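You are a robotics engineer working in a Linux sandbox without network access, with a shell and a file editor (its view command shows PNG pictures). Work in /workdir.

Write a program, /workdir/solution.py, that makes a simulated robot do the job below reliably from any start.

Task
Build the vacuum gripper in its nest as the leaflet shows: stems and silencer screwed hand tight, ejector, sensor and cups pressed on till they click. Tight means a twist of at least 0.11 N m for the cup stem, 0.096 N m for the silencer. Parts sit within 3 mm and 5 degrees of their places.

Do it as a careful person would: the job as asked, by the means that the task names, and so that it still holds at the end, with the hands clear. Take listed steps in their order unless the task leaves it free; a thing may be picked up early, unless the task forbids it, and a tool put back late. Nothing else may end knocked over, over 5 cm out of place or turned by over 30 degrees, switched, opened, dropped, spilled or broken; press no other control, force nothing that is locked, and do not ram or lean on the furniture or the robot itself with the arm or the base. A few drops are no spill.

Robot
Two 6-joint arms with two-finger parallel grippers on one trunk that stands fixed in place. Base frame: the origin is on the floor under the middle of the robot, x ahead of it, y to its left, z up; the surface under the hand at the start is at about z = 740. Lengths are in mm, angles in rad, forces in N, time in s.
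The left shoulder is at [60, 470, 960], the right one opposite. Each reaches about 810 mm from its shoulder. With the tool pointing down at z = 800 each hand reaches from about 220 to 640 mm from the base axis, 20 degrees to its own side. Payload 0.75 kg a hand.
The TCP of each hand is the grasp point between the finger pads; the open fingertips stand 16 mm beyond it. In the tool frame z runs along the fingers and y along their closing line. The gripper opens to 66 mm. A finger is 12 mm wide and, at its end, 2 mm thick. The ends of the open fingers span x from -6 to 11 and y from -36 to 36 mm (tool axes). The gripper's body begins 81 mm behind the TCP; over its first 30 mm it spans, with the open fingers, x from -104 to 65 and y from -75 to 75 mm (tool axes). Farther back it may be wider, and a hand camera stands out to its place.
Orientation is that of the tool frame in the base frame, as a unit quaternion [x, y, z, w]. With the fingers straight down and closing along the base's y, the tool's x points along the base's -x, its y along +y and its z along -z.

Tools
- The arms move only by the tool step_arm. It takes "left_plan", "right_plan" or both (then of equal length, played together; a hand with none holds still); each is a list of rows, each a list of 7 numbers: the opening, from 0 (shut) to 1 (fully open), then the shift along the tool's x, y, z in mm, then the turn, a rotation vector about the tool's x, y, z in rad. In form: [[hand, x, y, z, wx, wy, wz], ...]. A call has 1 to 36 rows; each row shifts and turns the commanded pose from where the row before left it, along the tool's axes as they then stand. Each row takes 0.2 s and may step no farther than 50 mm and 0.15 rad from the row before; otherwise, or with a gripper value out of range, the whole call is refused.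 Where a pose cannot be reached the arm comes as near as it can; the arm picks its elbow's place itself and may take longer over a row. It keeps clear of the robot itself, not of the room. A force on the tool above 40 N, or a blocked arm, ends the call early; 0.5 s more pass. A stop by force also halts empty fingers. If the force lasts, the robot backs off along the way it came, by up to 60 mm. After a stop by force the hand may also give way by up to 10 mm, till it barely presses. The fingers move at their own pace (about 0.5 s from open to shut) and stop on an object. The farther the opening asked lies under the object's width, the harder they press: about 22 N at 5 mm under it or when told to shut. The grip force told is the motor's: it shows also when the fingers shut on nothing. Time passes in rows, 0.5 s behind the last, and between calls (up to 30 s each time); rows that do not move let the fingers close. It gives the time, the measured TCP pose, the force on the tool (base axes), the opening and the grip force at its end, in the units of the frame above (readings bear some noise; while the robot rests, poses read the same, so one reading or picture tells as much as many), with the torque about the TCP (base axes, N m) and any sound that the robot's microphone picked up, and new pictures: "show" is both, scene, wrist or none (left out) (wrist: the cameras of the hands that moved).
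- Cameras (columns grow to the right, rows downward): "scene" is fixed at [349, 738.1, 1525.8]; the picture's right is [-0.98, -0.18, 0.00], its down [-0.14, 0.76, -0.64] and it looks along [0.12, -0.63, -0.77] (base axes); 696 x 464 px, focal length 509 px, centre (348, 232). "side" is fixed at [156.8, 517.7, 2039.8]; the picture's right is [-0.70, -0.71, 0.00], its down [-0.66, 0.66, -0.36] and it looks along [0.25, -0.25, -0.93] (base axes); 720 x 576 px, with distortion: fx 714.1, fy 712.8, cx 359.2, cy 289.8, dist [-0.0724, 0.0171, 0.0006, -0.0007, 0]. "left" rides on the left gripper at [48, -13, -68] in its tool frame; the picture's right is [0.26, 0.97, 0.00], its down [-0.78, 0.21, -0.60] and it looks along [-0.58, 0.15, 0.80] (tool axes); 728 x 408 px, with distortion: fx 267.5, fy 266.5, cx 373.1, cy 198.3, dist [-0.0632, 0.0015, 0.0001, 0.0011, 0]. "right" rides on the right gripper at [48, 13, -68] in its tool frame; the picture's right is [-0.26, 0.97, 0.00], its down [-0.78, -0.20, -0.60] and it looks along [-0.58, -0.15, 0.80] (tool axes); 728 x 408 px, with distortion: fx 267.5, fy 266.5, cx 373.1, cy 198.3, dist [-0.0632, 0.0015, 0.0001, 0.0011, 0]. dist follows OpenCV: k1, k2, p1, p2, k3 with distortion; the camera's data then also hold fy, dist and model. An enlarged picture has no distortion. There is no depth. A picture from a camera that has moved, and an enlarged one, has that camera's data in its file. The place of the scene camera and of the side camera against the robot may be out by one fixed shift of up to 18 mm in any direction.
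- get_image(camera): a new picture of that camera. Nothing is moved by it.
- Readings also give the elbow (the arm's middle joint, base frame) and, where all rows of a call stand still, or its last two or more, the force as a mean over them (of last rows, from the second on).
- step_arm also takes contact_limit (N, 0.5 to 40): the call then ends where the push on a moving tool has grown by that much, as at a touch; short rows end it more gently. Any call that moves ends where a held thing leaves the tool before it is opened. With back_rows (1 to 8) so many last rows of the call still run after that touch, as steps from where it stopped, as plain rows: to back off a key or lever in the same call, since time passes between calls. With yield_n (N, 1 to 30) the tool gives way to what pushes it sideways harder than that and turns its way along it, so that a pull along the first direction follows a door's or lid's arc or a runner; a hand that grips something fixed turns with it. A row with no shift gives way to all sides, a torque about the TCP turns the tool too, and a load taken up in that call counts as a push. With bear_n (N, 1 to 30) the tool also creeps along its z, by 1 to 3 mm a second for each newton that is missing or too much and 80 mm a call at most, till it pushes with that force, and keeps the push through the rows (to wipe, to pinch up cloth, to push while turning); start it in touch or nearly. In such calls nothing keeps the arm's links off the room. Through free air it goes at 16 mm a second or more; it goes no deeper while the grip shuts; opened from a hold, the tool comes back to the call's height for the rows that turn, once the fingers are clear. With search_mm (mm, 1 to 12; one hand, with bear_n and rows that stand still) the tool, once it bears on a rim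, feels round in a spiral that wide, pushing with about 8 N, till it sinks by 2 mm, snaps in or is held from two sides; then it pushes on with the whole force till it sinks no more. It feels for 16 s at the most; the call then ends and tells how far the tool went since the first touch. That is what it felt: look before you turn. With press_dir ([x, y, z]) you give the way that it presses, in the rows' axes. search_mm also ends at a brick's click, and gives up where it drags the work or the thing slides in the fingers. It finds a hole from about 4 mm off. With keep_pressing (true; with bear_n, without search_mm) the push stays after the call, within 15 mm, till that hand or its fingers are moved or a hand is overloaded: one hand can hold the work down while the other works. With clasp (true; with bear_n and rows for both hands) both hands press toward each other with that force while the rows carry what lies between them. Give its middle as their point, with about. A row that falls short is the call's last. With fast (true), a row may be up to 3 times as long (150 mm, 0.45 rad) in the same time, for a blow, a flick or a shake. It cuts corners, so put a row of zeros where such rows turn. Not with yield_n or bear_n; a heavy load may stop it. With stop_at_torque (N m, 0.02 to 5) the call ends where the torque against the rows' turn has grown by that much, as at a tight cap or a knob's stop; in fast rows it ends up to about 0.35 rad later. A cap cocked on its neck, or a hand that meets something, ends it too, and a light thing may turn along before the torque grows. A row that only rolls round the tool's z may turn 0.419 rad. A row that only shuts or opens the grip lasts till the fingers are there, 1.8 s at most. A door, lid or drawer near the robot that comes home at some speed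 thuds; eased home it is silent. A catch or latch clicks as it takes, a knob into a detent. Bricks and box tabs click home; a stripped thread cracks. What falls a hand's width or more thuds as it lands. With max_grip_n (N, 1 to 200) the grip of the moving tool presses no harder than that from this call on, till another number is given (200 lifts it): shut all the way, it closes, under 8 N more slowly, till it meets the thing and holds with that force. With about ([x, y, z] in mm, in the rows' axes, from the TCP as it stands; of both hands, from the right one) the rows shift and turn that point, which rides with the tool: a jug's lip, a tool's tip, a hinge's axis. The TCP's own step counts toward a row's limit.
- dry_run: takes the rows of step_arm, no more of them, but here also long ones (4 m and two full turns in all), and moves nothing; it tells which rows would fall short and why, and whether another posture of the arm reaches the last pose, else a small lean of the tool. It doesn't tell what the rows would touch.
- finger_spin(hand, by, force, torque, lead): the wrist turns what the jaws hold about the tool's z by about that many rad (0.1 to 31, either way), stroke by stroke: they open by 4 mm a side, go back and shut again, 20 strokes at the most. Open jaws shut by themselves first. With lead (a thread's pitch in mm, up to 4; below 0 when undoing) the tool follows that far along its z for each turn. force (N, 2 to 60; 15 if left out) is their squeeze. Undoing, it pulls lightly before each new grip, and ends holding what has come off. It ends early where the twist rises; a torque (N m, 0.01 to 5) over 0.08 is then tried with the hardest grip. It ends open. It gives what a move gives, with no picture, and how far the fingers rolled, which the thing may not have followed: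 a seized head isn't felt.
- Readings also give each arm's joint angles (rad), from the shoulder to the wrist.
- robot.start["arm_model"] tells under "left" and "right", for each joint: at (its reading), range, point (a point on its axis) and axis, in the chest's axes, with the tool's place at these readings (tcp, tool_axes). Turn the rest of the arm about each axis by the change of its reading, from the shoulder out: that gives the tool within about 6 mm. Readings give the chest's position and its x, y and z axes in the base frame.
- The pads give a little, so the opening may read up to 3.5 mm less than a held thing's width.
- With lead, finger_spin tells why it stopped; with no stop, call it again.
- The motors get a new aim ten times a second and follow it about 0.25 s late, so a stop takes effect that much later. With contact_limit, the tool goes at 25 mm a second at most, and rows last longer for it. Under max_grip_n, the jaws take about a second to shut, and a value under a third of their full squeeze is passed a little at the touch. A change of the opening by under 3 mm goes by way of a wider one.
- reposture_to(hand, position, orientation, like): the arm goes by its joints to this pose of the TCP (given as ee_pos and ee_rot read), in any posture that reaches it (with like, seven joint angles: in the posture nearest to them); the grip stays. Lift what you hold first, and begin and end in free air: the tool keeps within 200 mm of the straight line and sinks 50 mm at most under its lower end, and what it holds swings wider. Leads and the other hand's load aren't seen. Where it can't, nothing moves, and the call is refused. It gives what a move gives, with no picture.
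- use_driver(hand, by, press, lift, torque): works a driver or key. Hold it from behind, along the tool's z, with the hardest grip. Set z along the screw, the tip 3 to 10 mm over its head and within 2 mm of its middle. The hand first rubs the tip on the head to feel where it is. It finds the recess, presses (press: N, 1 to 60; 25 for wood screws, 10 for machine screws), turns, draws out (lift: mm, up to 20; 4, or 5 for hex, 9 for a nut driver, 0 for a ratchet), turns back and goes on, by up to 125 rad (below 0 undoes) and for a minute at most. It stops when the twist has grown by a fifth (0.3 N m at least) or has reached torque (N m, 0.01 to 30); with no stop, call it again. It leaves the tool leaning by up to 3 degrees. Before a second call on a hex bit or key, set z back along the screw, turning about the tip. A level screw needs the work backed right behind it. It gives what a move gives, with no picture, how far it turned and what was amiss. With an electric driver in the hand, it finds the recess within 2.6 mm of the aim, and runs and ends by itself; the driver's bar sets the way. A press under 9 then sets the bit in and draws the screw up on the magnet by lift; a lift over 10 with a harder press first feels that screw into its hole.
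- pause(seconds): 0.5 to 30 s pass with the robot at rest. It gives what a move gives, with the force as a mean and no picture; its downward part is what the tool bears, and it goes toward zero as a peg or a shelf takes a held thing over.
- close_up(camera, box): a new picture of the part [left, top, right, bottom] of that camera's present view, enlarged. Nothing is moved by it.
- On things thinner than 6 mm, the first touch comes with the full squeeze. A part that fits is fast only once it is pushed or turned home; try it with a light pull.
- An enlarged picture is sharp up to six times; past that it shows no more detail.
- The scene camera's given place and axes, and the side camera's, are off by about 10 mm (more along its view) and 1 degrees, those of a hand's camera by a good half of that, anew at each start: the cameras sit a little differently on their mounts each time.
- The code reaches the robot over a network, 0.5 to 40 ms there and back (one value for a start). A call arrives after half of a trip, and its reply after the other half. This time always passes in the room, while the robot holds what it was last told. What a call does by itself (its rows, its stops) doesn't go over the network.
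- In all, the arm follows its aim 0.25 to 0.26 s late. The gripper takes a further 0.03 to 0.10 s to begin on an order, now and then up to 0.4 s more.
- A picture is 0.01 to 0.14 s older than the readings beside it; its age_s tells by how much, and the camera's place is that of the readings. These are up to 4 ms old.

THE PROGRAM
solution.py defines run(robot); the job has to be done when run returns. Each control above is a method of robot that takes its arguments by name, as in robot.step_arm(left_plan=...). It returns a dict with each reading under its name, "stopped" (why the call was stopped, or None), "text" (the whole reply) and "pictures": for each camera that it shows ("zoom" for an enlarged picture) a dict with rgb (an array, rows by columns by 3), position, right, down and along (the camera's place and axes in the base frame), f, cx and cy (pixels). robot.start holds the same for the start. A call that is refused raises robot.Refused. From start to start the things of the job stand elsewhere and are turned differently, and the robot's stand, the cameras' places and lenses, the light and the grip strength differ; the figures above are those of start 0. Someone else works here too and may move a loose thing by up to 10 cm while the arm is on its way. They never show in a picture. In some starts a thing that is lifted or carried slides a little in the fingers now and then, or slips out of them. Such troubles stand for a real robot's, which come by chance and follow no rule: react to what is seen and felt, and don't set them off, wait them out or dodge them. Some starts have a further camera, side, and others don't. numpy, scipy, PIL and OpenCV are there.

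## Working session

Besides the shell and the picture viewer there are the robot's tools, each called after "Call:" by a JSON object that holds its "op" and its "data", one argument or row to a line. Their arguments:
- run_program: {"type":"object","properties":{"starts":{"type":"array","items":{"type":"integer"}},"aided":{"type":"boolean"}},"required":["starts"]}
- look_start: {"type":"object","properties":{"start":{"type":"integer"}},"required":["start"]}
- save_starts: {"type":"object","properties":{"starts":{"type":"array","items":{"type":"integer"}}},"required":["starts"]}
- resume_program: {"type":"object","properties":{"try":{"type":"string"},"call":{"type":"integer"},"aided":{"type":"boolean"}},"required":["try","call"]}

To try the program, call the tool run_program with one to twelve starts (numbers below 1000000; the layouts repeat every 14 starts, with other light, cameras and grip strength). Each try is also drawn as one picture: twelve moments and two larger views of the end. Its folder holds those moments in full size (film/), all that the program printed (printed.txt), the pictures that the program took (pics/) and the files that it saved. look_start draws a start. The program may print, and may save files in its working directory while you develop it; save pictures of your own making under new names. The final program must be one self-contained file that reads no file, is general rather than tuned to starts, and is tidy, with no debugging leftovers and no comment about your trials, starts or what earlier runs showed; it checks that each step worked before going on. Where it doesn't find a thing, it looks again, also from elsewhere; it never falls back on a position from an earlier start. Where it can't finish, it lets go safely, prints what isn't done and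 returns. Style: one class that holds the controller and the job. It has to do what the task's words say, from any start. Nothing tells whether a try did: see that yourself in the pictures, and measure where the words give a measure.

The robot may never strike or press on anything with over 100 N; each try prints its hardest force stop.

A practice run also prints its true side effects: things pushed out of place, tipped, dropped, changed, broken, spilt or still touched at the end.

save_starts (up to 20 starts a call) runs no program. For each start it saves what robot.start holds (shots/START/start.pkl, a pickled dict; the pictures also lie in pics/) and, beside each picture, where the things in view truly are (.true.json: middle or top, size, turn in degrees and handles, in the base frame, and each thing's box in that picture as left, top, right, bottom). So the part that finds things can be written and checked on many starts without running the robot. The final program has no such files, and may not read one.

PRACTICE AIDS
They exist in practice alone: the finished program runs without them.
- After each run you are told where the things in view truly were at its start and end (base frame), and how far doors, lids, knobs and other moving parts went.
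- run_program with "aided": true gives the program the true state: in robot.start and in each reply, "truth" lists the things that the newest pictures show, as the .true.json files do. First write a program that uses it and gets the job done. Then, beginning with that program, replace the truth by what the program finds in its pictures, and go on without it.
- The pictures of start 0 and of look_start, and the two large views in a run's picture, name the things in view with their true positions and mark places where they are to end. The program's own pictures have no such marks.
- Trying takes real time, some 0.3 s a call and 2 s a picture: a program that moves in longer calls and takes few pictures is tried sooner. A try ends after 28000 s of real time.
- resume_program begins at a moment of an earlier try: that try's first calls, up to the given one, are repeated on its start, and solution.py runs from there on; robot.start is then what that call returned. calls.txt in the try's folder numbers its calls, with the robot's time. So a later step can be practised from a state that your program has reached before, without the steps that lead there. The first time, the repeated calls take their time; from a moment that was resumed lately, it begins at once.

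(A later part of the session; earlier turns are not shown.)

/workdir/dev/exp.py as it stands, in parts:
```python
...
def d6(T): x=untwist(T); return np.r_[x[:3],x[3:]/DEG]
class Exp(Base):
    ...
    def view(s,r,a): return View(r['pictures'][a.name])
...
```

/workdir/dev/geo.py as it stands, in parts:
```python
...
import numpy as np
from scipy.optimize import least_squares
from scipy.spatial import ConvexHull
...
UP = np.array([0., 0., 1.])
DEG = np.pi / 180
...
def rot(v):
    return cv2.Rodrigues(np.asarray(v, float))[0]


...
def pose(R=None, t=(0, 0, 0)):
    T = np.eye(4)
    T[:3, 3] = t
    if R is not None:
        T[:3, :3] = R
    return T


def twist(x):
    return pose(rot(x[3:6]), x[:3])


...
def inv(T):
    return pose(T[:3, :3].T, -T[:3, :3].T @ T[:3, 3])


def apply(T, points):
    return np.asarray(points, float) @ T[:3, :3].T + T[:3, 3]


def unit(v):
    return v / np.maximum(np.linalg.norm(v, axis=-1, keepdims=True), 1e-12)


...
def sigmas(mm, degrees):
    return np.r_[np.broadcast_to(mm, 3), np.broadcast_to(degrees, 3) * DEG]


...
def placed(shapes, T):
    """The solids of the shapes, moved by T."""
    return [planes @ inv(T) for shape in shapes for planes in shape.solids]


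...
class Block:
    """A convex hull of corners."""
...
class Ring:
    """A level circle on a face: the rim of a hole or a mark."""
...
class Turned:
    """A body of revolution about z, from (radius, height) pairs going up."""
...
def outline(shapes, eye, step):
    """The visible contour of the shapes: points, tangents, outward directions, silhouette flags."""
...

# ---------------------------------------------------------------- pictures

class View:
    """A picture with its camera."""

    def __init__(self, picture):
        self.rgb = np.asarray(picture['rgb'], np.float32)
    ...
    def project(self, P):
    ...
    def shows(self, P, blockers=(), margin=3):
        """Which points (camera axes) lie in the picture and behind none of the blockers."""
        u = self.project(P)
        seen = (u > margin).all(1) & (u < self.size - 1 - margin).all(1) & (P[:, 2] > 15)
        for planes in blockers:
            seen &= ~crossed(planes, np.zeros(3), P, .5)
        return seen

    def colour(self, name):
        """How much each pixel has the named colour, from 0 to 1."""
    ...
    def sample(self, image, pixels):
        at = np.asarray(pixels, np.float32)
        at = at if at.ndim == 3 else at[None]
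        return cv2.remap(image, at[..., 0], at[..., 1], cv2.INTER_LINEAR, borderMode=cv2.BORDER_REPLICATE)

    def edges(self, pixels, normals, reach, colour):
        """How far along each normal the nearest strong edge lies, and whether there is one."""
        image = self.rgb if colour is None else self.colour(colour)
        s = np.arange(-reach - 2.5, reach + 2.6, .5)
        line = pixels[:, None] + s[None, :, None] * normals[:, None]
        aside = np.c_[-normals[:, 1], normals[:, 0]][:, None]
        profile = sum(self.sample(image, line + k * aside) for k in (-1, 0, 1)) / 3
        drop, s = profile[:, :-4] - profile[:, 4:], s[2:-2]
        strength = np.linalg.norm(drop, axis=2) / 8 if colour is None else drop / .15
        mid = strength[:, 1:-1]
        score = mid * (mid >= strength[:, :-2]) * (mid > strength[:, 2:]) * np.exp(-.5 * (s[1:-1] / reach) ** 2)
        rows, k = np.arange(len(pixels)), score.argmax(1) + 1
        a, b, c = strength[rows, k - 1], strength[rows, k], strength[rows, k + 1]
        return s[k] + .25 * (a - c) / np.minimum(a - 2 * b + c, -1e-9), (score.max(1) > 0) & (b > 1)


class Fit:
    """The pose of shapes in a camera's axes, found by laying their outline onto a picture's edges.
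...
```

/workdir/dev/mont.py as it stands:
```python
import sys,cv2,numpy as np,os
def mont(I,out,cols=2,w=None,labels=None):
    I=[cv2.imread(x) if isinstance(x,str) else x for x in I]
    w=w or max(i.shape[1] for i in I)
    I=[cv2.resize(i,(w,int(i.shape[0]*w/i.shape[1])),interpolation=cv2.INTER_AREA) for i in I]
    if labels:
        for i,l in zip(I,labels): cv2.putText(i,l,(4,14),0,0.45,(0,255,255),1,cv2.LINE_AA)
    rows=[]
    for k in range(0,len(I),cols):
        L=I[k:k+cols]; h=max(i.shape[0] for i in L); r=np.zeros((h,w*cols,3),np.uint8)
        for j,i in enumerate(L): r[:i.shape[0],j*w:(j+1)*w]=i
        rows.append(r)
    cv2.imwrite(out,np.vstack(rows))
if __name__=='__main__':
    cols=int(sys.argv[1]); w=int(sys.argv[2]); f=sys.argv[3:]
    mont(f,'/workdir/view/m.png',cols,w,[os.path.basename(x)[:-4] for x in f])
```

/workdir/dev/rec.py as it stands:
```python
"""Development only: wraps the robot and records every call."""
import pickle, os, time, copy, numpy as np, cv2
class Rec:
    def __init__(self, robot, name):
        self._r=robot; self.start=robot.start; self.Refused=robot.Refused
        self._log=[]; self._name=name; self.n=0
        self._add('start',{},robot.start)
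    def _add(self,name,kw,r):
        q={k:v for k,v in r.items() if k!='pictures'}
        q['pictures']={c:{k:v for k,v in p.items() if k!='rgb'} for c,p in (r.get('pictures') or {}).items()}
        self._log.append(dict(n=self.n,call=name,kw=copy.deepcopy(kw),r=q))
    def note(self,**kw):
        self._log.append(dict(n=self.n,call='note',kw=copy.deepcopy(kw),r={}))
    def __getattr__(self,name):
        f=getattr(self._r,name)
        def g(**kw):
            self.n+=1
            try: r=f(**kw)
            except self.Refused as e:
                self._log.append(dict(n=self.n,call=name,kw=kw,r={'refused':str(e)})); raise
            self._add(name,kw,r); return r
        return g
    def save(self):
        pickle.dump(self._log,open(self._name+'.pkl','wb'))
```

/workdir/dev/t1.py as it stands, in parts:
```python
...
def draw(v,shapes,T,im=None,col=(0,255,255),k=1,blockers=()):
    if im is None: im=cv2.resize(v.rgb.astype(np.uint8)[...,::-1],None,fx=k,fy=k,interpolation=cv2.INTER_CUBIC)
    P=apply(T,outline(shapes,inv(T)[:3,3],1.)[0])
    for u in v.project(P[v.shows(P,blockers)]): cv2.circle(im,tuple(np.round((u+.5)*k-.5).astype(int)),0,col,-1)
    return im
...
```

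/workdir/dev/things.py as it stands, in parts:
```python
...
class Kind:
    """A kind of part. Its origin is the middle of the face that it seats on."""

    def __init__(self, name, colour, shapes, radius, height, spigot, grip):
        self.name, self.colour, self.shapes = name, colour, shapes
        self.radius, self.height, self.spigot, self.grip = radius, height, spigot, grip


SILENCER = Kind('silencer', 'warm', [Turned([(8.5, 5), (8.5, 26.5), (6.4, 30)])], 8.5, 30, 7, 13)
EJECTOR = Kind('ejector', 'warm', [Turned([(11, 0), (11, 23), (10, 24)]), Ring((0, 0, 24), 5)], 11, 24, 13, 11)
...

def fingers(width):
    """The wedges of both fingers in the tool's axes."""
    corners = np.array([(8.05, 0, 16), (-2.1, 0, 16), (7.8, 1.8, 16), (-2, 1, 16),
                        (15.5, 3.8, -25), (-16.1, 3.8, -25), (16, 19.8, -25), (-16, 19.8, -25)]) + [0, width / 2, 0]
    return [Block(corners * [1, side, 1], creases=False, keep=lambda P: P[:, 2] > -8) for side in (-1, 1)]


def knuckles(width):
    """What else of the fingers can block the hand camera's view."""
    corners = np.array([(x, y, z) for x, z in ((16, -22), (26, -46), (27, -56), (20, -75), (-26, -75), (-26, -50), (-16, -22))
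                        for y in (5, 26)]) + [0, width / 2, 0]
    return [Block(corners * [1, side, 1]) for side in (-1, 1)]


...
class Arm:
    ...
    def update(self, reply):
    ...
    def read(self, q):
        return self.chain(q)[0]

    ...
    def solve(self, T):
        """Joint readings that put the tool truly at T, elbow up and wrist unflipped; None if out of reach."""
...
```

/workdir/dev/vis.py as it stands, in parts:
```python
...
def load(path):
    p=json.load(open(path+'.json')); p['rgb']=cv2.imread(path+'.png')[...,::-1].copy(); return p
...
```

View /workdir/view/m1.png

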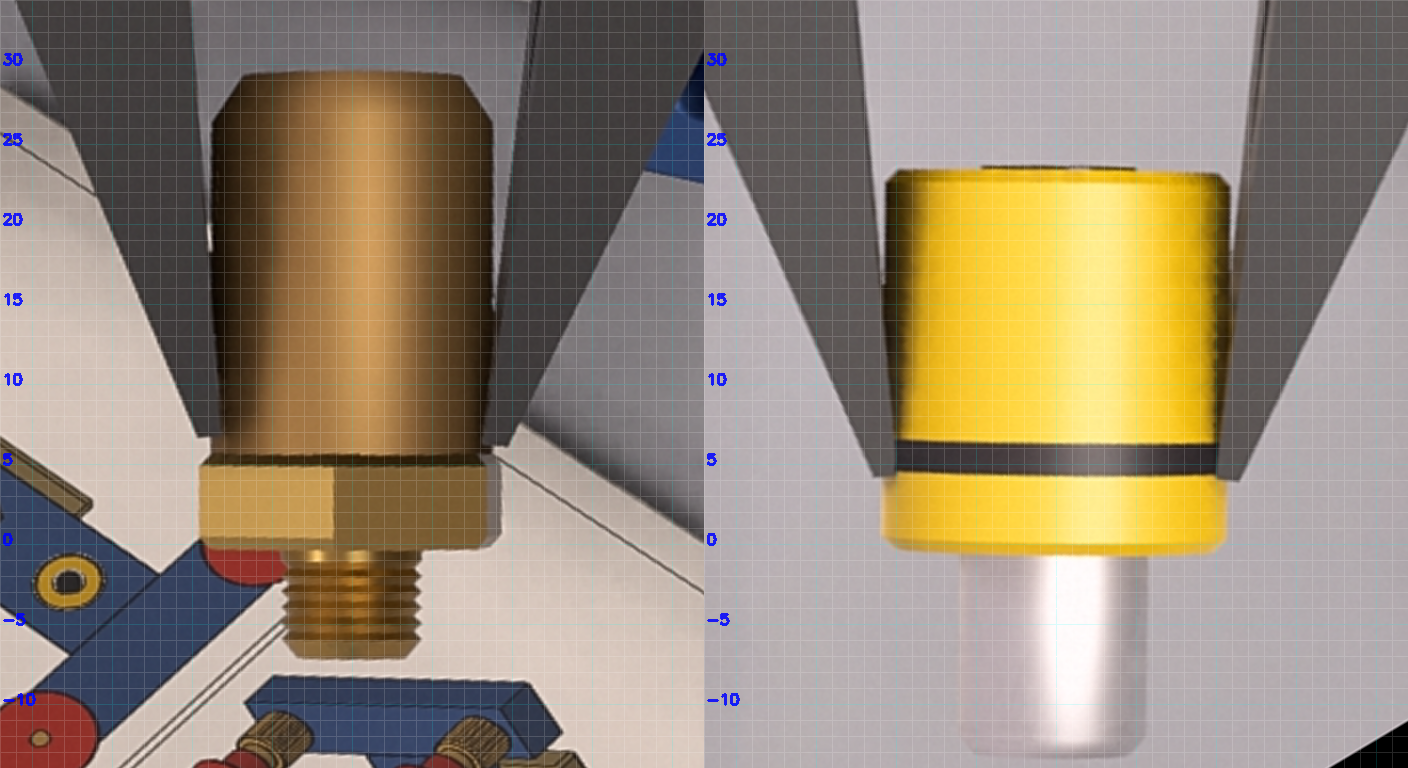

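View /workdir/view/m2.png

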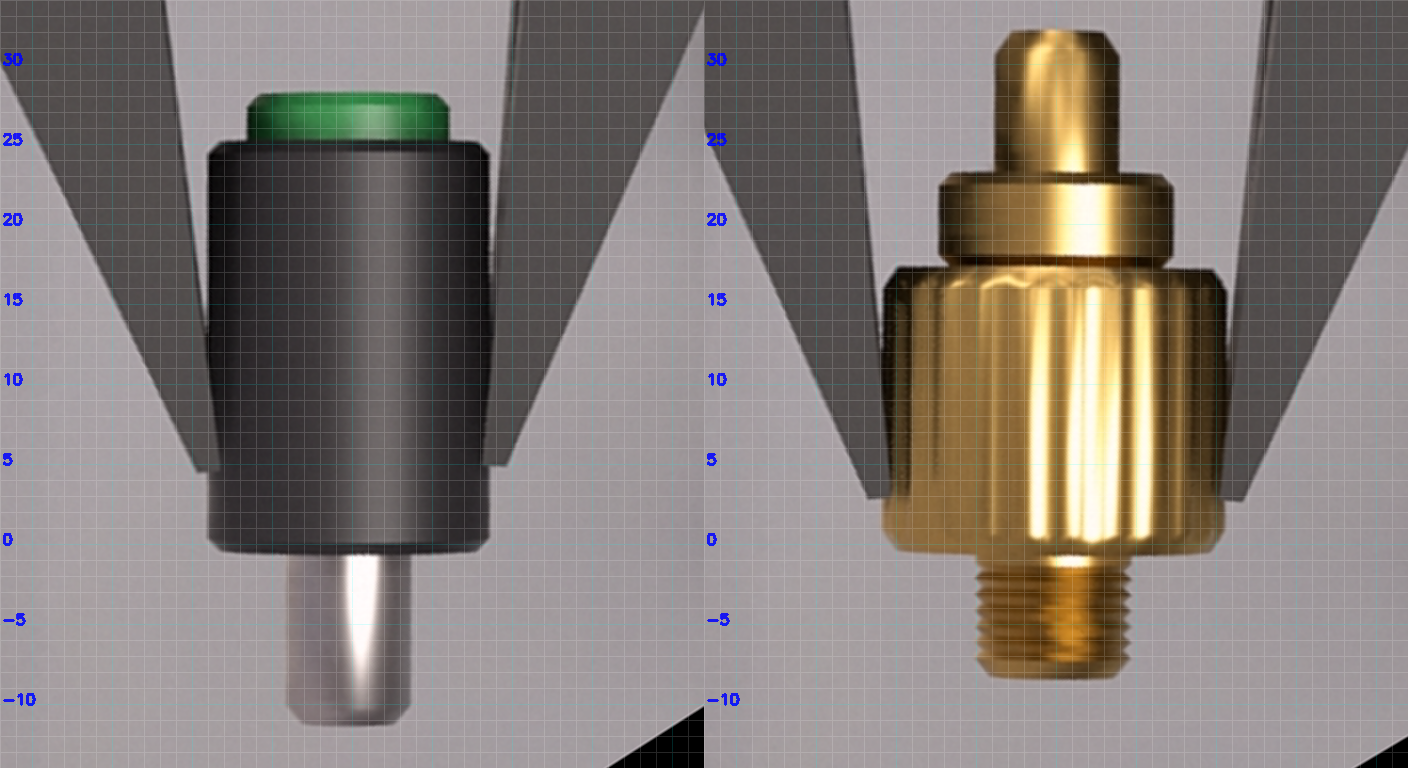

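View /workdir/view/m3.png

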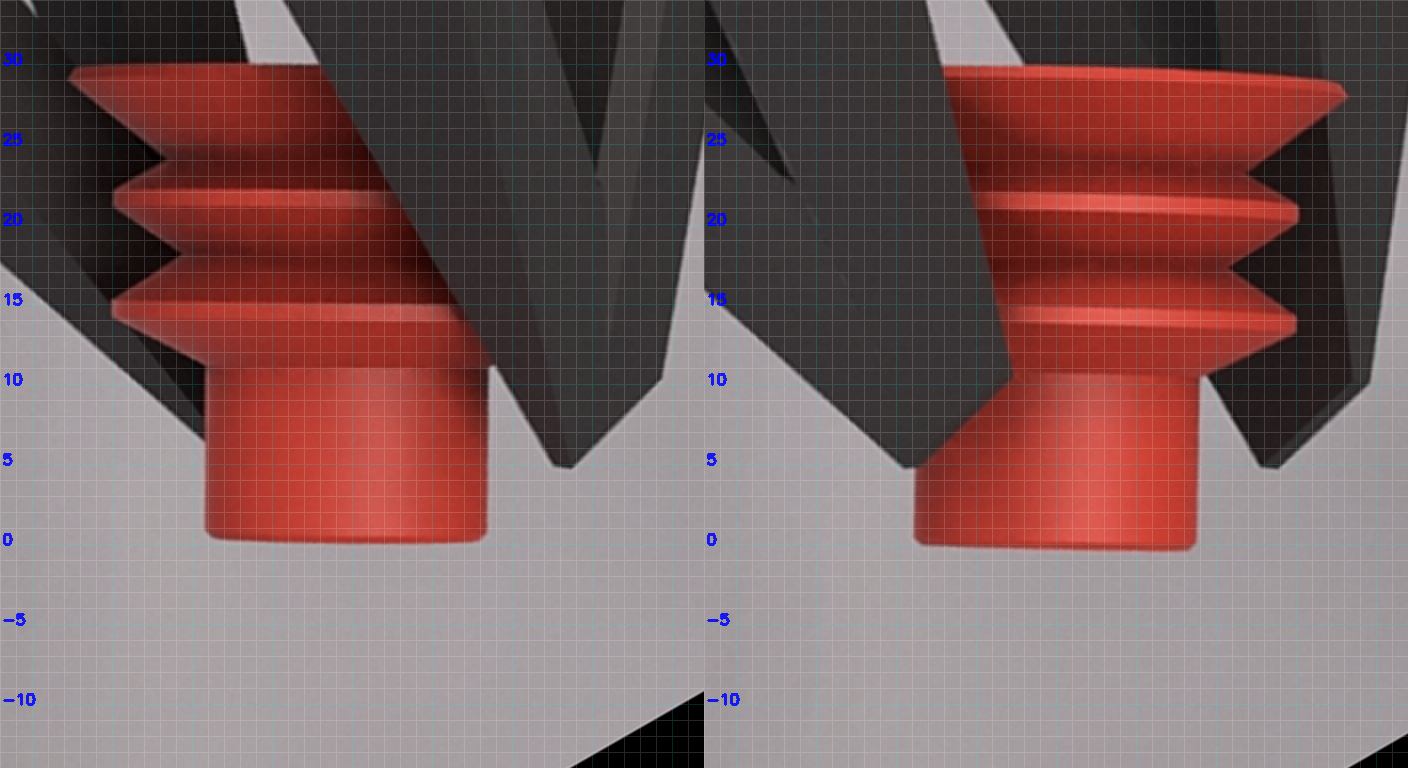

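```bash
cd /workdir; python3 - <<'EOF'
s=open('dev/things.py').read()
a=s.index("SILENCER = Kind"); b=s.index("def fingers")
s=s[:a]+'''HEXAGON = [(r * np.cos(a), r * np.sin(a), z) for a in np.arange(6) * np.pi / 3 for r, z in ((10.4, .6), (10.4, 5.4), (9.7, 6))]
SILENCER = Kind('silencer', 'warm', [Turned([(9, 6), (9, 27), (7, 30)])], 9, 30, 7, 13)
EJECTOR = Kind('ejector', 'warm', [Turned([(10.2, 0), (11, .8), (11, 5), (11, 7), (11, 23.2), (10.2, 24)]), Ring((0, 0, 24.2), 5)], 11, 24, 13, 11)
SENSOR = Kind('sensor', 'green', [Turned([(8.2, 0), (9, .8), (9, 25.2), (8.2, 26), (6.5, 26), (6.5, 28.2), (5.7, 29)])], 9, 29, 11, 12)
STEM = Kind('stem', 'warm', [Turned([(9.8, 0), (11, 1.2), (11, 16.8), (9.8, 18), (7.5, 18), (7.5, 23.4), (6.9, 24), (4, 24), (4, 31.6), (2.8, 33)])], 11, 33, 8, 9)
CUP = Kind('cup', 'red', [Turned([(9, 0), (9, 11), (15, 14), (15, 15), (10.5, 18), (15, 21), (15, 22), (11.5, 24), (18, 29), (17.5, 29.6)]), Ring((0, 0, 29.6), 2.8)], 18, 29.6, 0, 14)


'''+s[b:]
open('dev/things.py','w').write(s)
EOF
cat dev/data.py
cat > dev/pd.py <<'EOF'
"""part pictures with the notes beside them"""
import pickle,glob,json,cv2,sys; sys.path.insert(0,'/workdir/dev')
from exp import *
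KINDS={k.name:k for k in (SILENCER,EJECTOR,SENSOR,STEM,CUP)}
def pics(run):
    L=pickle.load(open(f'/workdir/runs/{run}/log.pkl','rb')); F=[(f,json.load(open(f))) for f in sorted(glob.glob(f'/workdir/runs/{run}/pics/*.json')) if 'true' not in f]
    j=0
    for e in L:
        e['views']={}
        for c,p in (e['r'].get('pictures') or {}).items():
            for k in range(j,len(F)):
                f,d=F[k]
                if f.endswith(c+'.json') and np.allclose(d['position'],p['position'],atol=.11) and abs(d['cx']-p['cx'])<.1:
                    q=dict(p); q['rgb']=cv2.imread(f[:-4]+'png')[...,::-1]; e['views'][c]=View(q); e['file']=f; j=k+(e['call']!='start'); break
    return L
def samples(runs):
    for run in runs:
        last={}
        for e in pics(run):
            last.update(e['views'])
            if e['call']=='note': yield run,e['n'],e['kw'],dict(last)
EOF
cat > /tmp/t.py <<'EOF'
import sys; sys.path.insert(0,'/workdir/dev')
from pd import *
from mont import mont
I=[]
for run,n,k,V in samples(['009_start0','010_start0','011_start0']):
    kind=KINDS[k['kind']]; v=V['zoom']
    if k['held']:
        T=inv(k['mount'])@k['H']; bl=placed(fingers(k['width'])+knuckles(k['width']),inv(k['mount'])); doubt=sigmas(3,5)
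    else: T=inv(k['cam'])@k['X']; bl=[]; doubt=sigmas((8,8,3),.3)
    f=Fit(v,kind.shapes,T,kind.colour,4,doubt,bl,step=.5)
    print(run,n,kind.name,k['held'],'%.2f'%f.share,f.count,d6(inv(T)@f.T))
    im=draw(v,kind.shapes,f.T,blockers=bl); c=v.project(apply(f.T,(0,0,15))).astype(int); I.append(cv2.getRectSubPix(im,(280,300),tuple(c.astype(float))))
mont(I,'/workdir/view/m.png',5)
EOF
python3 /tmp/t.py
```

```text
import pickle,glob,os
from vis import *
from kin import Q,Arm
def dataset(run):
    """pictures of a run with the readings beside them"""
    d=glob.glob(f'/workdir/runs/{run}*')[0]; L=pickle.load(open(d+'/log.pkl','rb'))
    files=sorted(f[:-4] for f in glob.glob(d+'/pics/*.png'))
    metas={f:json.load(open(f+'.json')) for f in files}; out=[]; last=None; used=set()
    for e in L:
        if 'left_ee_pos' in e['r']: last=e['r']
        for c,p in e['r'].get('pictures',{}).items():
            for f in files:
                m=metas[f]
                if f not in used and f.endswith(c) and np.allclose(m['position'],p['position']) and m['f']==p['f'] and m['cx']==p['cx'] and m.get('age_s')==p.get('age_s'):
                    used.add(f); out.append(dict(file=f,name=os.path.basename(f),cam=e['kw']['camera'] if c=='zoom' else c,zoom=c=='zoom',r=last,n=e['n'],truth=e['r'].get('truth'))); break
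    return L,out
009_start0 2 silencer False 0.84 255 [-0.68  1.95  2.01  0.2   0.13  0.  ]
009_start0 4 silencer False 0.85 248 [-0.39  1.33  1.58  0.2  -0.01 -0.  ]
009_start0 12 silencer True 0.50 135 [-0.92 -0.38  1.16 -1.12  5.35  0.06]
009_start0 14 silencer True 0.72 140 [-0.34  0.2   0.1  -1.62  3.9  -0.65]
009_start0 17 silencer True 0.46 126 [-1.9   0.58  2.47 -0.56  2.63 -0.01]
010_start0 2 ejector False 0.95 534 [-1.06  1.58  1.64  0.12  0.04 -0.  ]
010_start0 4 ejector False 0.93 537 [-0.93  1.32  1.61  0.23  0.06 -0.  ]
010_start0 7 ejector True 0.92 581 [-0.33 -0.21  1.05  0.25  0.16  0.01]
010_start0 9 ejector True 0.86 499 [-0.33 -1.38  1.77 -0.08  0.08 -0.04]
010_start0 12 ejector True 0.92 495 [-0.27 -1.39  1.71  0.13  0.06 -0.02]
011_start0 2 sensor False 0.10 86 [ 1.43 -0.11 -1.52 -0.04 -0.01  0.  ]
011_start0 4 sensor False 0.36 152 [-1.19  0.45  0.    0.13 -0.09  0.  ]
011_start0 7 sensor True 0.75 456 [-1.54 -0.34  1.28  0.14 -0.05  0.03]
011_start0 9 sensor True 0.18 94 [ 0.35 -1.34  0.03 -0.83  1.02  0.01]
011_start0 12 sensor True 0.32 118 [ 0.57 -1.51  0.1   0.05  0.61 -0.01]
011_start0 21 stem False 0.66 387 [ 0.14  1.32 -2.32  0.04  0.09  0.  ]
011_start0 23 stem False 0.65 333 [ 0.04 -0.03 -1.14 -0.06  0.05 -0.  ]
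011_start0 26 stem True 0.60 339 [ 0.53  0.07 -0.58  0.19  0.81  0.  ]
011_start0 28 stem True 0.55 316 [ 0.4  -0.02  0.13  0.27  0.5  -0.02]
011_start0 31 stem True 0.70 302 [ 0.3   0.04 -0.31  0.43  1.5  -0.02]
011_start0 40 cup False 0.81 580 [ 0.03  0.05  3.22  0.01 -0.06 -0.  ]
011_start0 42 cup False 0.86 597 [ 0.04 -0.3   3.25 -0.14 -0.18  0.  ]
011_start0 45 cup True 0.88 788 [-3.07  2.34  2.58 -0.23 -0.31  2.43]
011_start0 47 cup True 0.83 730 [-2.12  3.63  3.2  -1.11 -0.16 -1.35]
011_start0 50 cup True 0.85 745 [-1.96  3.53  3.15 -1.1  -0.18 -0.7 ]
```

View /workdir/view/m.png

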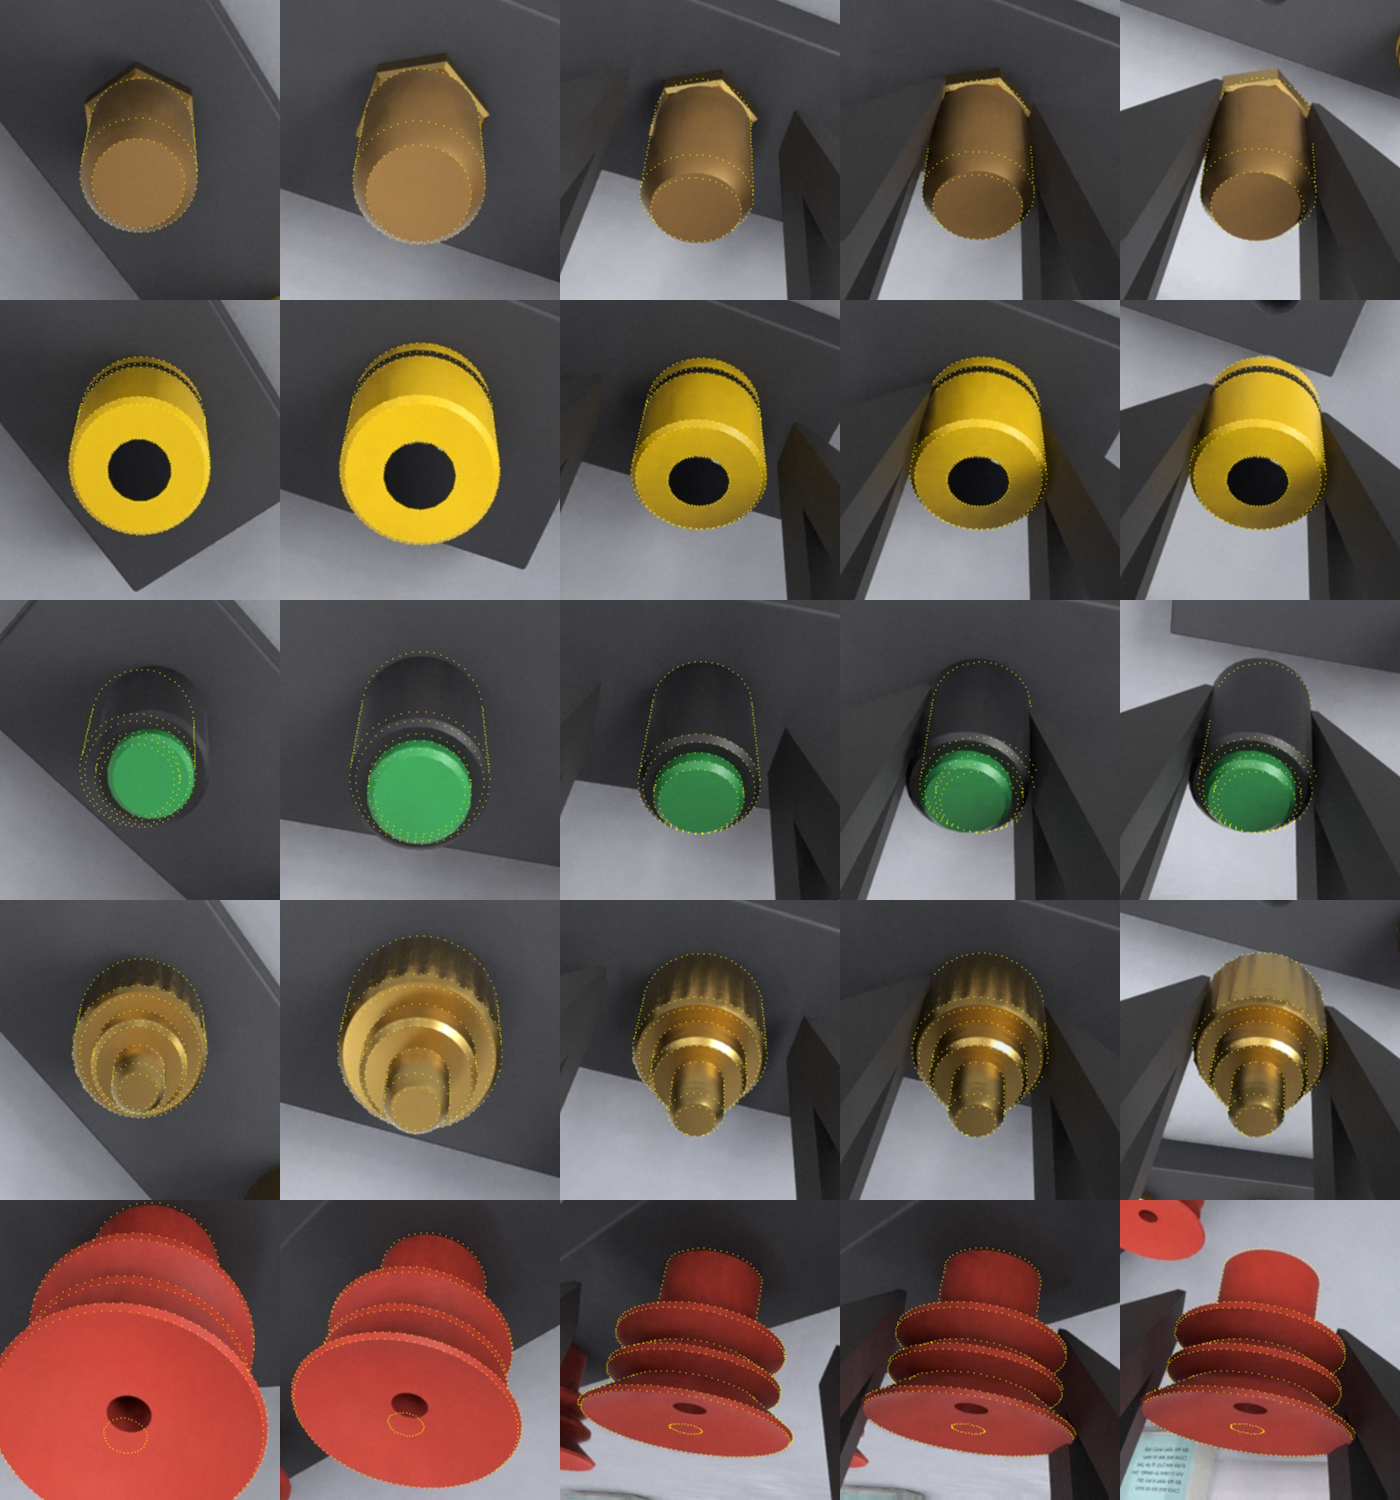

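```bash
cd /workdir; python3 - <<'EOF'
s=open('dev/geo.py').read()
a=s.index("    def edges(self")
s=s[:a]+'''    def crossings(self, pixels, normals, reach, colour):
        """Along each normal, in half pixels from -reach on: the strength of the edge there (1 is clear)."""
        image = self.rgb if colour is None else self.colour(colour)
        s = np.arange(-reach - 1, reach + 1.1, .5)
        line = pixels[:, None] + s[None, :, None] * normals[:, None]
        aside = np.c_[-normals[:, 1], normals[:, 0]][:, None]
        profile = sum(self.sample(image, line + k * aside) for k in (-1.5, 0, 1.5)) / 3
        drop = profile[:, :-4] - profile[:, 4:]
        return s[2:-2], np.linalg.norm(drop, axis=2) / 8 if colour is None else drop / .15

    def edges(self, pixels, normals, reach, colour):
        """How far along each normal the nearest strong edge lies, and whether there is one."""
        s, strength = self.crossings(pixels, normals, reach + 1.5, colour)
        mid = strength[:, 1:-1]
        score = mid * (mid >= strength[:, :-2]) * (mid > strength[:, 2:]) * np.exp(-.5 * (s[1:-1] / reach) ** 2)
        rows, k = np.arange(len(pixels)), score.argmax(1) + 1
        a, b, c = strength[rows, k - 1], strength[rows, k], strength[rows, k + 1]
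        return s[k] + .25 * (a - c) / np.minimum(a - 2 * b + c, -1e-9), (score.max(1) > 0) & (b > 1)


class Fit:
    """The pose of shapes in a camera's axes, found by laying their outline onto a picture's edges.

    The silhouette of what is coloured is first drawn to that colour's border, from ever less far (reach, mm).
    Poses round about are then tried for how well all the contour meets edges, and the best is refined.
    doubt: how far the guess may be out, in its own axes.
    """

    def __init__(self, view, shapes, guess, colour, reach, doubt, blockers=(), step=2., coloured=None, search=False):
        self.view, self.guess, self.doubt, self.blockers, self.step = view, guess, doubt, blockers, step
        self.x, self.T, self.weight = np.zeros(6), guess, np.zeros((6, 6))
        self.share = self.count = self.score = 0
        scale = view.f[0] / np.linalg.norm(guess[:3, 3])
        near, pixels = max(2., .25 * scale), min(reach * scale, 60)
        try:
            while pixels > 1.5 * near:
                self.draw(coloured or shapes, pixels, near, colour)
                pixels *= .6
            if search:
                for pixels in (.8 * scale, .4 * scale):
                    self.search(shapes, max(pixels, 2.))
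            else:
                self.draw(shapes, 1.5 * near, near, colour)
                self.draw(shapes, 1.5 * near, near, None)
            good, rim = self.draw(shapes, near / 2 if search else near, near, None)
        except Unseen:
            return
        self.count, self.score, self.share = int(good.sum()), good.mean(), good[rim].mean() if rim.any() else 0

    def contour(self, shapes, silhouette):
        """Contour points in view, their pixels and normals, and their motion along those with the pose."""
        P, along, out, rim = outline(shapes, inv(self.T)[:3, 3], self.step)
        use = self.view.shows(apply(self.T, P), self.blockers) & (rim | (not silhouette))
        if use.sum() < 10:
            raise Unseen
        P, along, out, rim = P[use], along[use], out[use], rim[use]
        u, ahead, outside = [self.view.project(apply(self.T, P + .05 * d)) for d in (0, along, out)]
        normals = unit(ahead - u)[:, ::-1] * [-1, 1]
        normals *= np.sign(((outside - u) * normals).sum(1))[:, None]
        J = np.stack([((self.view.project(apply(self.guess @ twist(self.x + e * h), P)) - u) * normals).sum(1) / h
                      for e, h in zip(np.eye(6), sigmas(1e-3, 1e-3))], 1)
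        return u, normals, J, rim

    def shift(self, dx):
        self.x = self.x + dx
        self.T = self.guess @ twist(self.x)

    def draw(self, shapes, pixels, near, colour):
        u, normals, J, rim = self.contour(shapes, colour is not None)
        offset, found = self.view.edges(u, normals, pixels, colour)
        if found.sum() < 10:
            raise Unseen
        dx = np.zeros(6)
        for k in range(6):
            spread = max(pixels / 3 * .7 ** k, .2 * near)
            w = found / (1 + ((J @ dx - offset) / spread) ** 2) ** 2 / (spread * (2 if colour else 3)) ** 2
            self.weight = J.T @ (w[:, None] * J)
            dx = np.linalg.solve(self.weight + np.diag(self.doubt ** -2.), J.T @ (w * offset) - self.x / self.doubt ** 2)
        self.shift(dx)
        return found & (abs(J @ dx - offset) < .45 * near), rim

    def search(self, shapes, pixels):
        u, normals, J, _ = self.contour(shapes, False)
        s, strength = self.view.crossings(u, normals, 5 * pixels, None)
        strength = np.log1p(strength ** 2).astype(np.float32)
        moves = np.linalg.cholesky(np.linalg.inv(J.T @ J / len(J) / (pixels / 2) ** 2 + np.diag(self.doubt ** -2.)))
        chance, best, rows = np.random.default_rng(0), np.zeros((1, 6)), np.arange(len(J))
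        for size in (1, .7, .5, .35, .25, .17, .1):
            blurred = gaussian_filter1d(strength, size * pixels * .5, axis=1)
            tries = np.vstack([best, best[chance.integers(len(best), size=1500)] + size * chance.normal(size=(1500, 6)) @ moves.T])
            at = np.clip(np.rint(2 * (tries @ J.T - s[0])), 0, len(s) - 1).astype(int)
            score = blurred[rows, at].mean(1) - .01 * (((self.x + tries) / self.doubt) ** 2).sum(1)
            best = tries[np.argsort(-score)[:30]]
        self.merit = score.max()
        self.shift(best[0])
'''
s=s.replace("from scipy.optimize","from scipy.ndimage import gaussian_filter1d\nfrom scipy.optimize")
s=s.replace("# ---------------------------------------------------------------- pictures\n","# ---------------------------------------------------------------- pictures\n\nclass Unseen(Exception):\n    pass\n\n")
open('dev/geo.py','w').write(s)
s=open('dev/things.py').read()
s=s.replace("[Turned([(9, 6), (9, 27), (7, 30)])]","[Turned([(9, 6), (9, 27), (7, 30)]), Block(HEXAGON)]")
s=s.replace("Ring((0, 0, 29.6), 2.8)","Ring((0, 0, 25.5), 2.8)")
s=s.replace("(17.5, 29.6)]), Ring((0, 0, 25.5), 2.8)]","(17.5, 29.6)])]")
s=s.replace("spigot, grip):\n        self.name, self.colour, self.shapes = name, colour, shapes","spigot, grip, coloured=None):\n        self.name, self.colour, self.shapes, self.coloured = name, colour, shapes, coloured")
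s=s.replace("9, 29, 11, 12)","9, 29, 11, 12, [Turned([(6.5, 26), (6.5, 28.2), (5.7, 29)])])")
s=s.replace("9, 30, 7, 13)","9, 30, 7, 13, [Turned([(9.5, 3), (9, 6), (9, 27), (7, 30)])])")
open('dev/things.py','w').write(s)
EOF
cat > /tmp/t.py <<'EOF'
import sys; sys.path.insert(0,'/workdir/dev')
from pd import *
from mont import mont
I=[]; rng=np.random.default_rng(1)
for run,n,k,V in samples(['009_start0','010_start0','011_start0']):
    kind=KINDS[k['kind']]; v=V['zoom']
    if k['held']:
        T=inv(k['mount'])@k['H']; bl=placed(fingers(k['width'])+knuckles(k['width']),inv(k['mount'])); doubt=sigmas(3,(5,5,15)); pert=sigmas((2,1,2),(1,4,0))
    else: T=inv(k['cam'])@k['X']; bl=[]; doubt=sigmas((8,8,3),(.3,.3,15)); pert=sigmas((2,2,1),(.2,.2,0))
    R=[]; t=time.time()
    for j in range(6):
        G=T@twist(rng.normal(size=6)*pert*(j>0))
        f=max((Fit(v,kind.shapes,G@pose(rot(UP*y*DEG)),kind.colour,5,doubt,bl,step=.6,coloured=kind.coloured,search=True) for y in((0,20,40) if kind is SILENCER else (0,))),key=lambda f:f.merit)
        P=inv(T)@f.T; R.append(np.r_[apply(P,(0,0,-kind.spigot))+[0,0,kind.spigot],P[:2,2]/DEG,f.score,f.merit])
        if j==0: f0=f
    R=np.array(R); print(run[:3],n,kind.name,k['held'],np.median(R,0),'max dev',abs(R-np.median(R,0)).max(0),'%.2f'%((time.time()-t)/6))
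    f=f0; im=draw(v,kind.shapes,f.T,blockers=bl); c=v.project(apply(f.T,(0,0,15))).astype(int); I.append(cv2.getRectSubPix(im,(280,300),tuple(c.astype(float))))
mont(I,'/workdir/view/m.png',5)
EOF
python3 /tmp/t.py
```

```text
009 2 silencer False [-0.71  2.03  2.    0.17 -0.28  0.8   2.99] max dev [0.1  0.12 0.1  0.14 0.16 0.02 0.53] 0.80
009 4 silencer False [-0.42  1.33  1.6   0.01 -0.16  0.74  3.14] max dev [0.04 0.01 0.06 0.08 0.02 0.01 0.02] 0.79
009 12 silencer True [ 1.35  0.37  1.13  0.11 -0.45  0.73  3.19] max dev [0.01 0.   0.01 0.02 0.01 0.01 0.01] 1.03
009 14 silencer True [ 1.14  0.06 -0.06  0.47  1.5   0.71  3.34] max dev [0.01 0.01 0.03 0.03 0.01 0.01 0.04] 0.97
009 17 silencer True [ 1.18  0.09 -0.14  0.51  1.43  0.75  3.94] max dev [0.   0.   0.02 0.02 0.01 0.01 0.02] 0.53
010 2 ejector False [-1.06  1.61  1.64  0.02 -0.12  0.81  4.7 ] max dev [0.03 0.03 0.04 0.08 0.08 0.01 0.04] 0.31
010 4 ejector False [-0.94  1.37  1.61  0.05 -0.22  0.81  4.77] max dev [0.02 0.03 0.05 0.07 0.07 0.01 0.02] 0.36
010 7 ejector True [-0.35 -0.14  1.05  0.13 -0.26  0.87  4.54] max dev [0.01 0.   0.04 0.02 0.01 0.01 0.03] 0.37
010 9 ejector True [-0.33 -1.4   1.74  0.07  0.09  0.89  4.7 ] max dev [0.01 0.   0.02 0.01 0.02 0.01 0.02] 0.27
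010 12 ejector True [-0.28 -1.36  1.7   0.06 -0.14  0.89  4.84] max dev [0.02 0.01 0.02 0.01 0.02 0.01 0.04] 0.28
011 2 sensor False [-1.14  0.71  1.54  0.03 -0.11  0.81  2.2 ] max dev [0.04 0.04 0.03 0.08 0.08 0.01 0.02] 0.24
011 4 sensor False [-0.99  0.46  1.41  0.04 -0.15  0.78  2.54] max dev [0.02 0.02 0.03 0.06 0.04 0.01 0.01] 0.25
011 7 sensor True [-1.52 -0.33  1.26 -0.05 -0.11  0.84  2.9 ] max dev [0.01 0.01 0.01 0.02 0.02 0.01 0.02] 0.25
011 9 sensor True [-1.47 -1.48  3.05 -0.2  -2.11  0.89  3.36] max dev [0.25 0.08 1.95 4.11 0.3  0.45 1.18] 0.23Traceback (most recent call last):
  File "/tmp/t.py", line 13, in <module>
    f=max((Fit(v,kind.shapes,G@pose(rot(UP*y*DEG)),kind.colour,5,doubt,bl,step=.6,coloured=kind.coloured,search=True) for y in((0,20,40) if kind is SILENCER else (0,))),key=lambda f:f.merit)
  File "/tmp/t.py", line 13, in <lambda>
    f=max((Fit(v,kind.shapes,G@pose(rot(UP*y*DEG)),kind.colour,5,doubt,bl,step=.6,coloured=kind.coloured,search=True) for y in((0,20,40) if kind is SILENCER else (0,))),key=lambda f:f.merit)
                                                                                                                                                                                      ^^^^^^^
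AttributeError: 'Fit' object has no attribute 'merit'
```

```bash
cd /workdir; python3 - <<'EOF'
s=open('dev/geo.py').read()
s=s.replace("self.share = self.count = self.score = 0","self.share = self.count = self.score = self.merit = 0")
s=s.replace("self.draw(coloured or shapes, pixels, near, colour)","self.draw(coloured or shapes, pixels, near, colour, 3 if search else 6)")
s=s.replace("def draw(self, shapes, pixels, near, colour):\n        u, normals, J, rim = self.contour(shapes, colour is not None)\n","def draw(self, shapes, pixels, near, colour, free=6):\n        u, normals, J, rim = self.contour(shapes, colour is not None)\n        J[:, free:] = 0\n")
s=s.replace("for pixels in (.8 * scale, .4 * scale):","for pixels in (scale, .6 * scale, .4 * scale):")
open('dev/geo.py','w').write(s)
EOF
python3 /tmp/t.py | tail -n +4
```

```text
009 14 silencer True [ 1.14  0.07 -0.06  0.46  1.5   0.72  3.35] max dev [0.01 0.   0.03 0.03 0.01 0.01 0.05] 1.07
009 17 silencer True [ 1.18  0.09 -0.14  0.51  1.43  0.75  3.95] max dev [0.   0.   0.01 0.01 0.01 0.01 0.02] 1.08
010 2 ejector False [-1.06  1.61  1.63  0.02 -0.13  0.82  4.7 ] max dev [0.03 0.04 0.04 0.06 0.08 0.01 0.01] 0.64
010 4 ejector False [-0.94  1.37  1.6   0.05 -0.22  0.81  4.78] max dev [0.03 0.03 0.03 0.09 0.06 0.01 0.02] 0.60
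010 7 ejector True [-0.34 -0.14  1.03  0.13 -0.26  0.88  4.55] max dev [0.   0.01 0.02 0.03 0.02 0.01 0.03] 0.73
010 9 ejector True [-0.33 -1.4   1.75  0.06  0.09  0.89  4.71] max dev [0.01 0.01 0.02 0.02 0.02 0.01 0.02] 0.48
010 12 ejector True [-0.28 -1.36  1.7   0.06 -0.12  0.89  4.85] max dev [0.01 0.01 0.02 0.   0.03 0.   0.08] 0.53
011 2 sensor False [-1.14  0.7   1.55  0.03 -0.1   0.81  2.21] max dev [0.08 0.03 0.03 0.12 0.07 0.01 0.01] 0.61
011 4 sensor False [-0.99  0.46  1.42  0.04 -0.15  0.79  2.54] max dev [0.03 0.02 0.02 0.06 0.04 0.01 0.02] 0.53
011 7 sensor True [-1.52 -0.34  1.26 -0.05 -0.1   0.84  2.91] max dev [0.01 0.02 0.02 0.01 0.03 0.   0.01] 0.36
011 9 sensor True [-1.47 -1.47  3.06 -0.19 -2.11  0.89  3.36] max dev [0.02 0.01 0.02 0.02 0.02 0.01 0.05] 0.41
011 12 sensor True [-1.56 -1.74  2.99 -0.06 -1.4   0.9   3.9 ] max dev [0.71 0.38 5.33 2.26 1.97 0.9  3.9 ] 0.38
011 21 stem False [-0.28  1.26 -1.45  0.32 -0.37  0.54  2.15] max dev [0.29 0.09 0.38 0.26 0.15 0.02 0.04] 0.53
011 23 stem False [-0.17  0.02 -0.6   0.09 -0.11  0.5   2.24] max dev [0.81 0.12 1.38 0.29 0.16 0.04 0.02] 0.64
011 26 stem True [ 0.39  0.24  0.18 -0.55 -0.54  0.47  2.38] max dev [0.7  0.11 0.24 1.17 0.16 0.06 0.02] 0.58
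011 28 stem True [-1.1  -0.08  0.8   1.41 -0.04  0.49  2.47] max dev [0.25 0.08 0.1  0.42 0.17 0.02 0.08] 0.47
011 31 stem True [ 0.12  0.06  0.6  -0.3  -0.28  0.48  3.03] max dev [7.16 2.44 7.1  6.06 0.86 0.18 1.67] 0.53
011 40 cup False [ 0.06  0.05  3.2  -0.09 -0.03  0.79  3.16] max dev [0.07 0.03 0.03 0.09 0.06 0.01 0.02] 0.51
011 42 cup False [ 0.06 -0.29  3.24 -0.19  0.1   0.78  3.34] max dev [0.04 0.08 0.03 0.04 0.12 0.02 0.01] 0.52
011 45 cup True [-2.89  2.2   2.51 -0.32  0.21  0.82  3.3 ] max dev [0.02 0.02 0.01 0.01 0.01 0.01 0.07] 1.05
011 47 cup True [-2.03  3.55  3.17 -0.15  1.12  0.83  2.94] max dev [1.58 0.7  6.17 0.   0.39 0.51 1.63] 0.88
011 50 cup True [-1.94  3.5   3.14 -0.17  1.12  0.85  3.41] max dev [0.01 0.01 0.   0.02 0.01 0.01 0.04] 0.62
```

View /workdir/view/m.png

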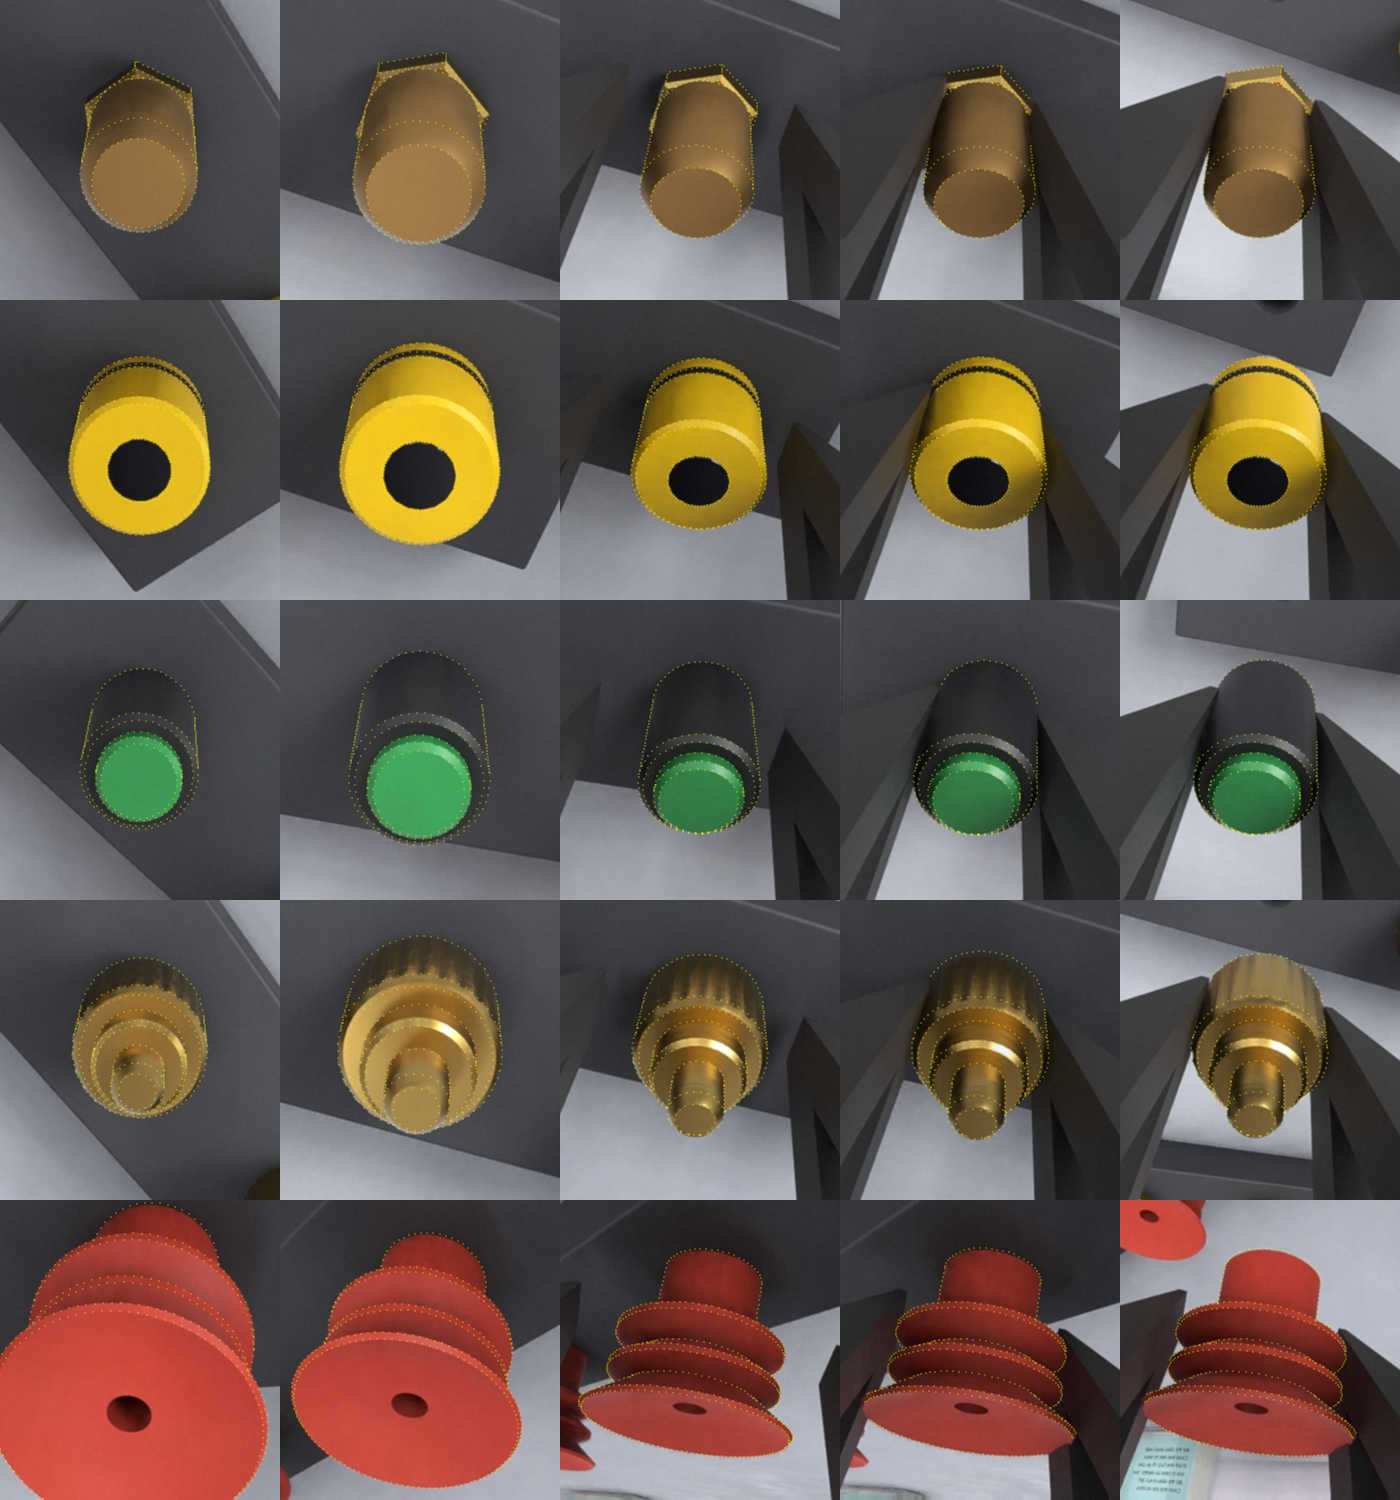

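```bash
cd /workdir; cat > /tmp/t2.py <<'EOF'
import sys; sys.path.insert(0,'/workdir/dev')
from pd import *
from mont import mont
I=[]
for run,n,k,V in samples(['011_start0']):
    kind=KINDS[k['kind']]; v=V['zoom']
    if kind is not STEM or n not in(23,31): continue
    if k['held']:
        T=inv(k['mount'])@k['H']; bl=placed(fingers(k['width'])+knuckles(k['width']),inv(k['mount'])); doubt=sigmas(3,(5,5,15))
    else: T=inv(k['cam'])@k['X']; bl=[]; doubt=sigmas((8,8,3),(.3,.3,15))
    f=Fit(v,kind.shapes,T,kind.colour,5,doubt,bl,step=.6,coloured=kind.coloured,search=True)
    im=draw(v,kind.shapes,f.T,blockers=bl,k=4); c=v.project(apply(f.T,(0,0,17)))*4; I.append(cv2.getRectSubPix(im,(700,850),tuple(c.astype(float))))
mont(I,'/workdir/view/m.png',2)
EOF
python3 /tmp/t2.py
```

```text
(no output)
```

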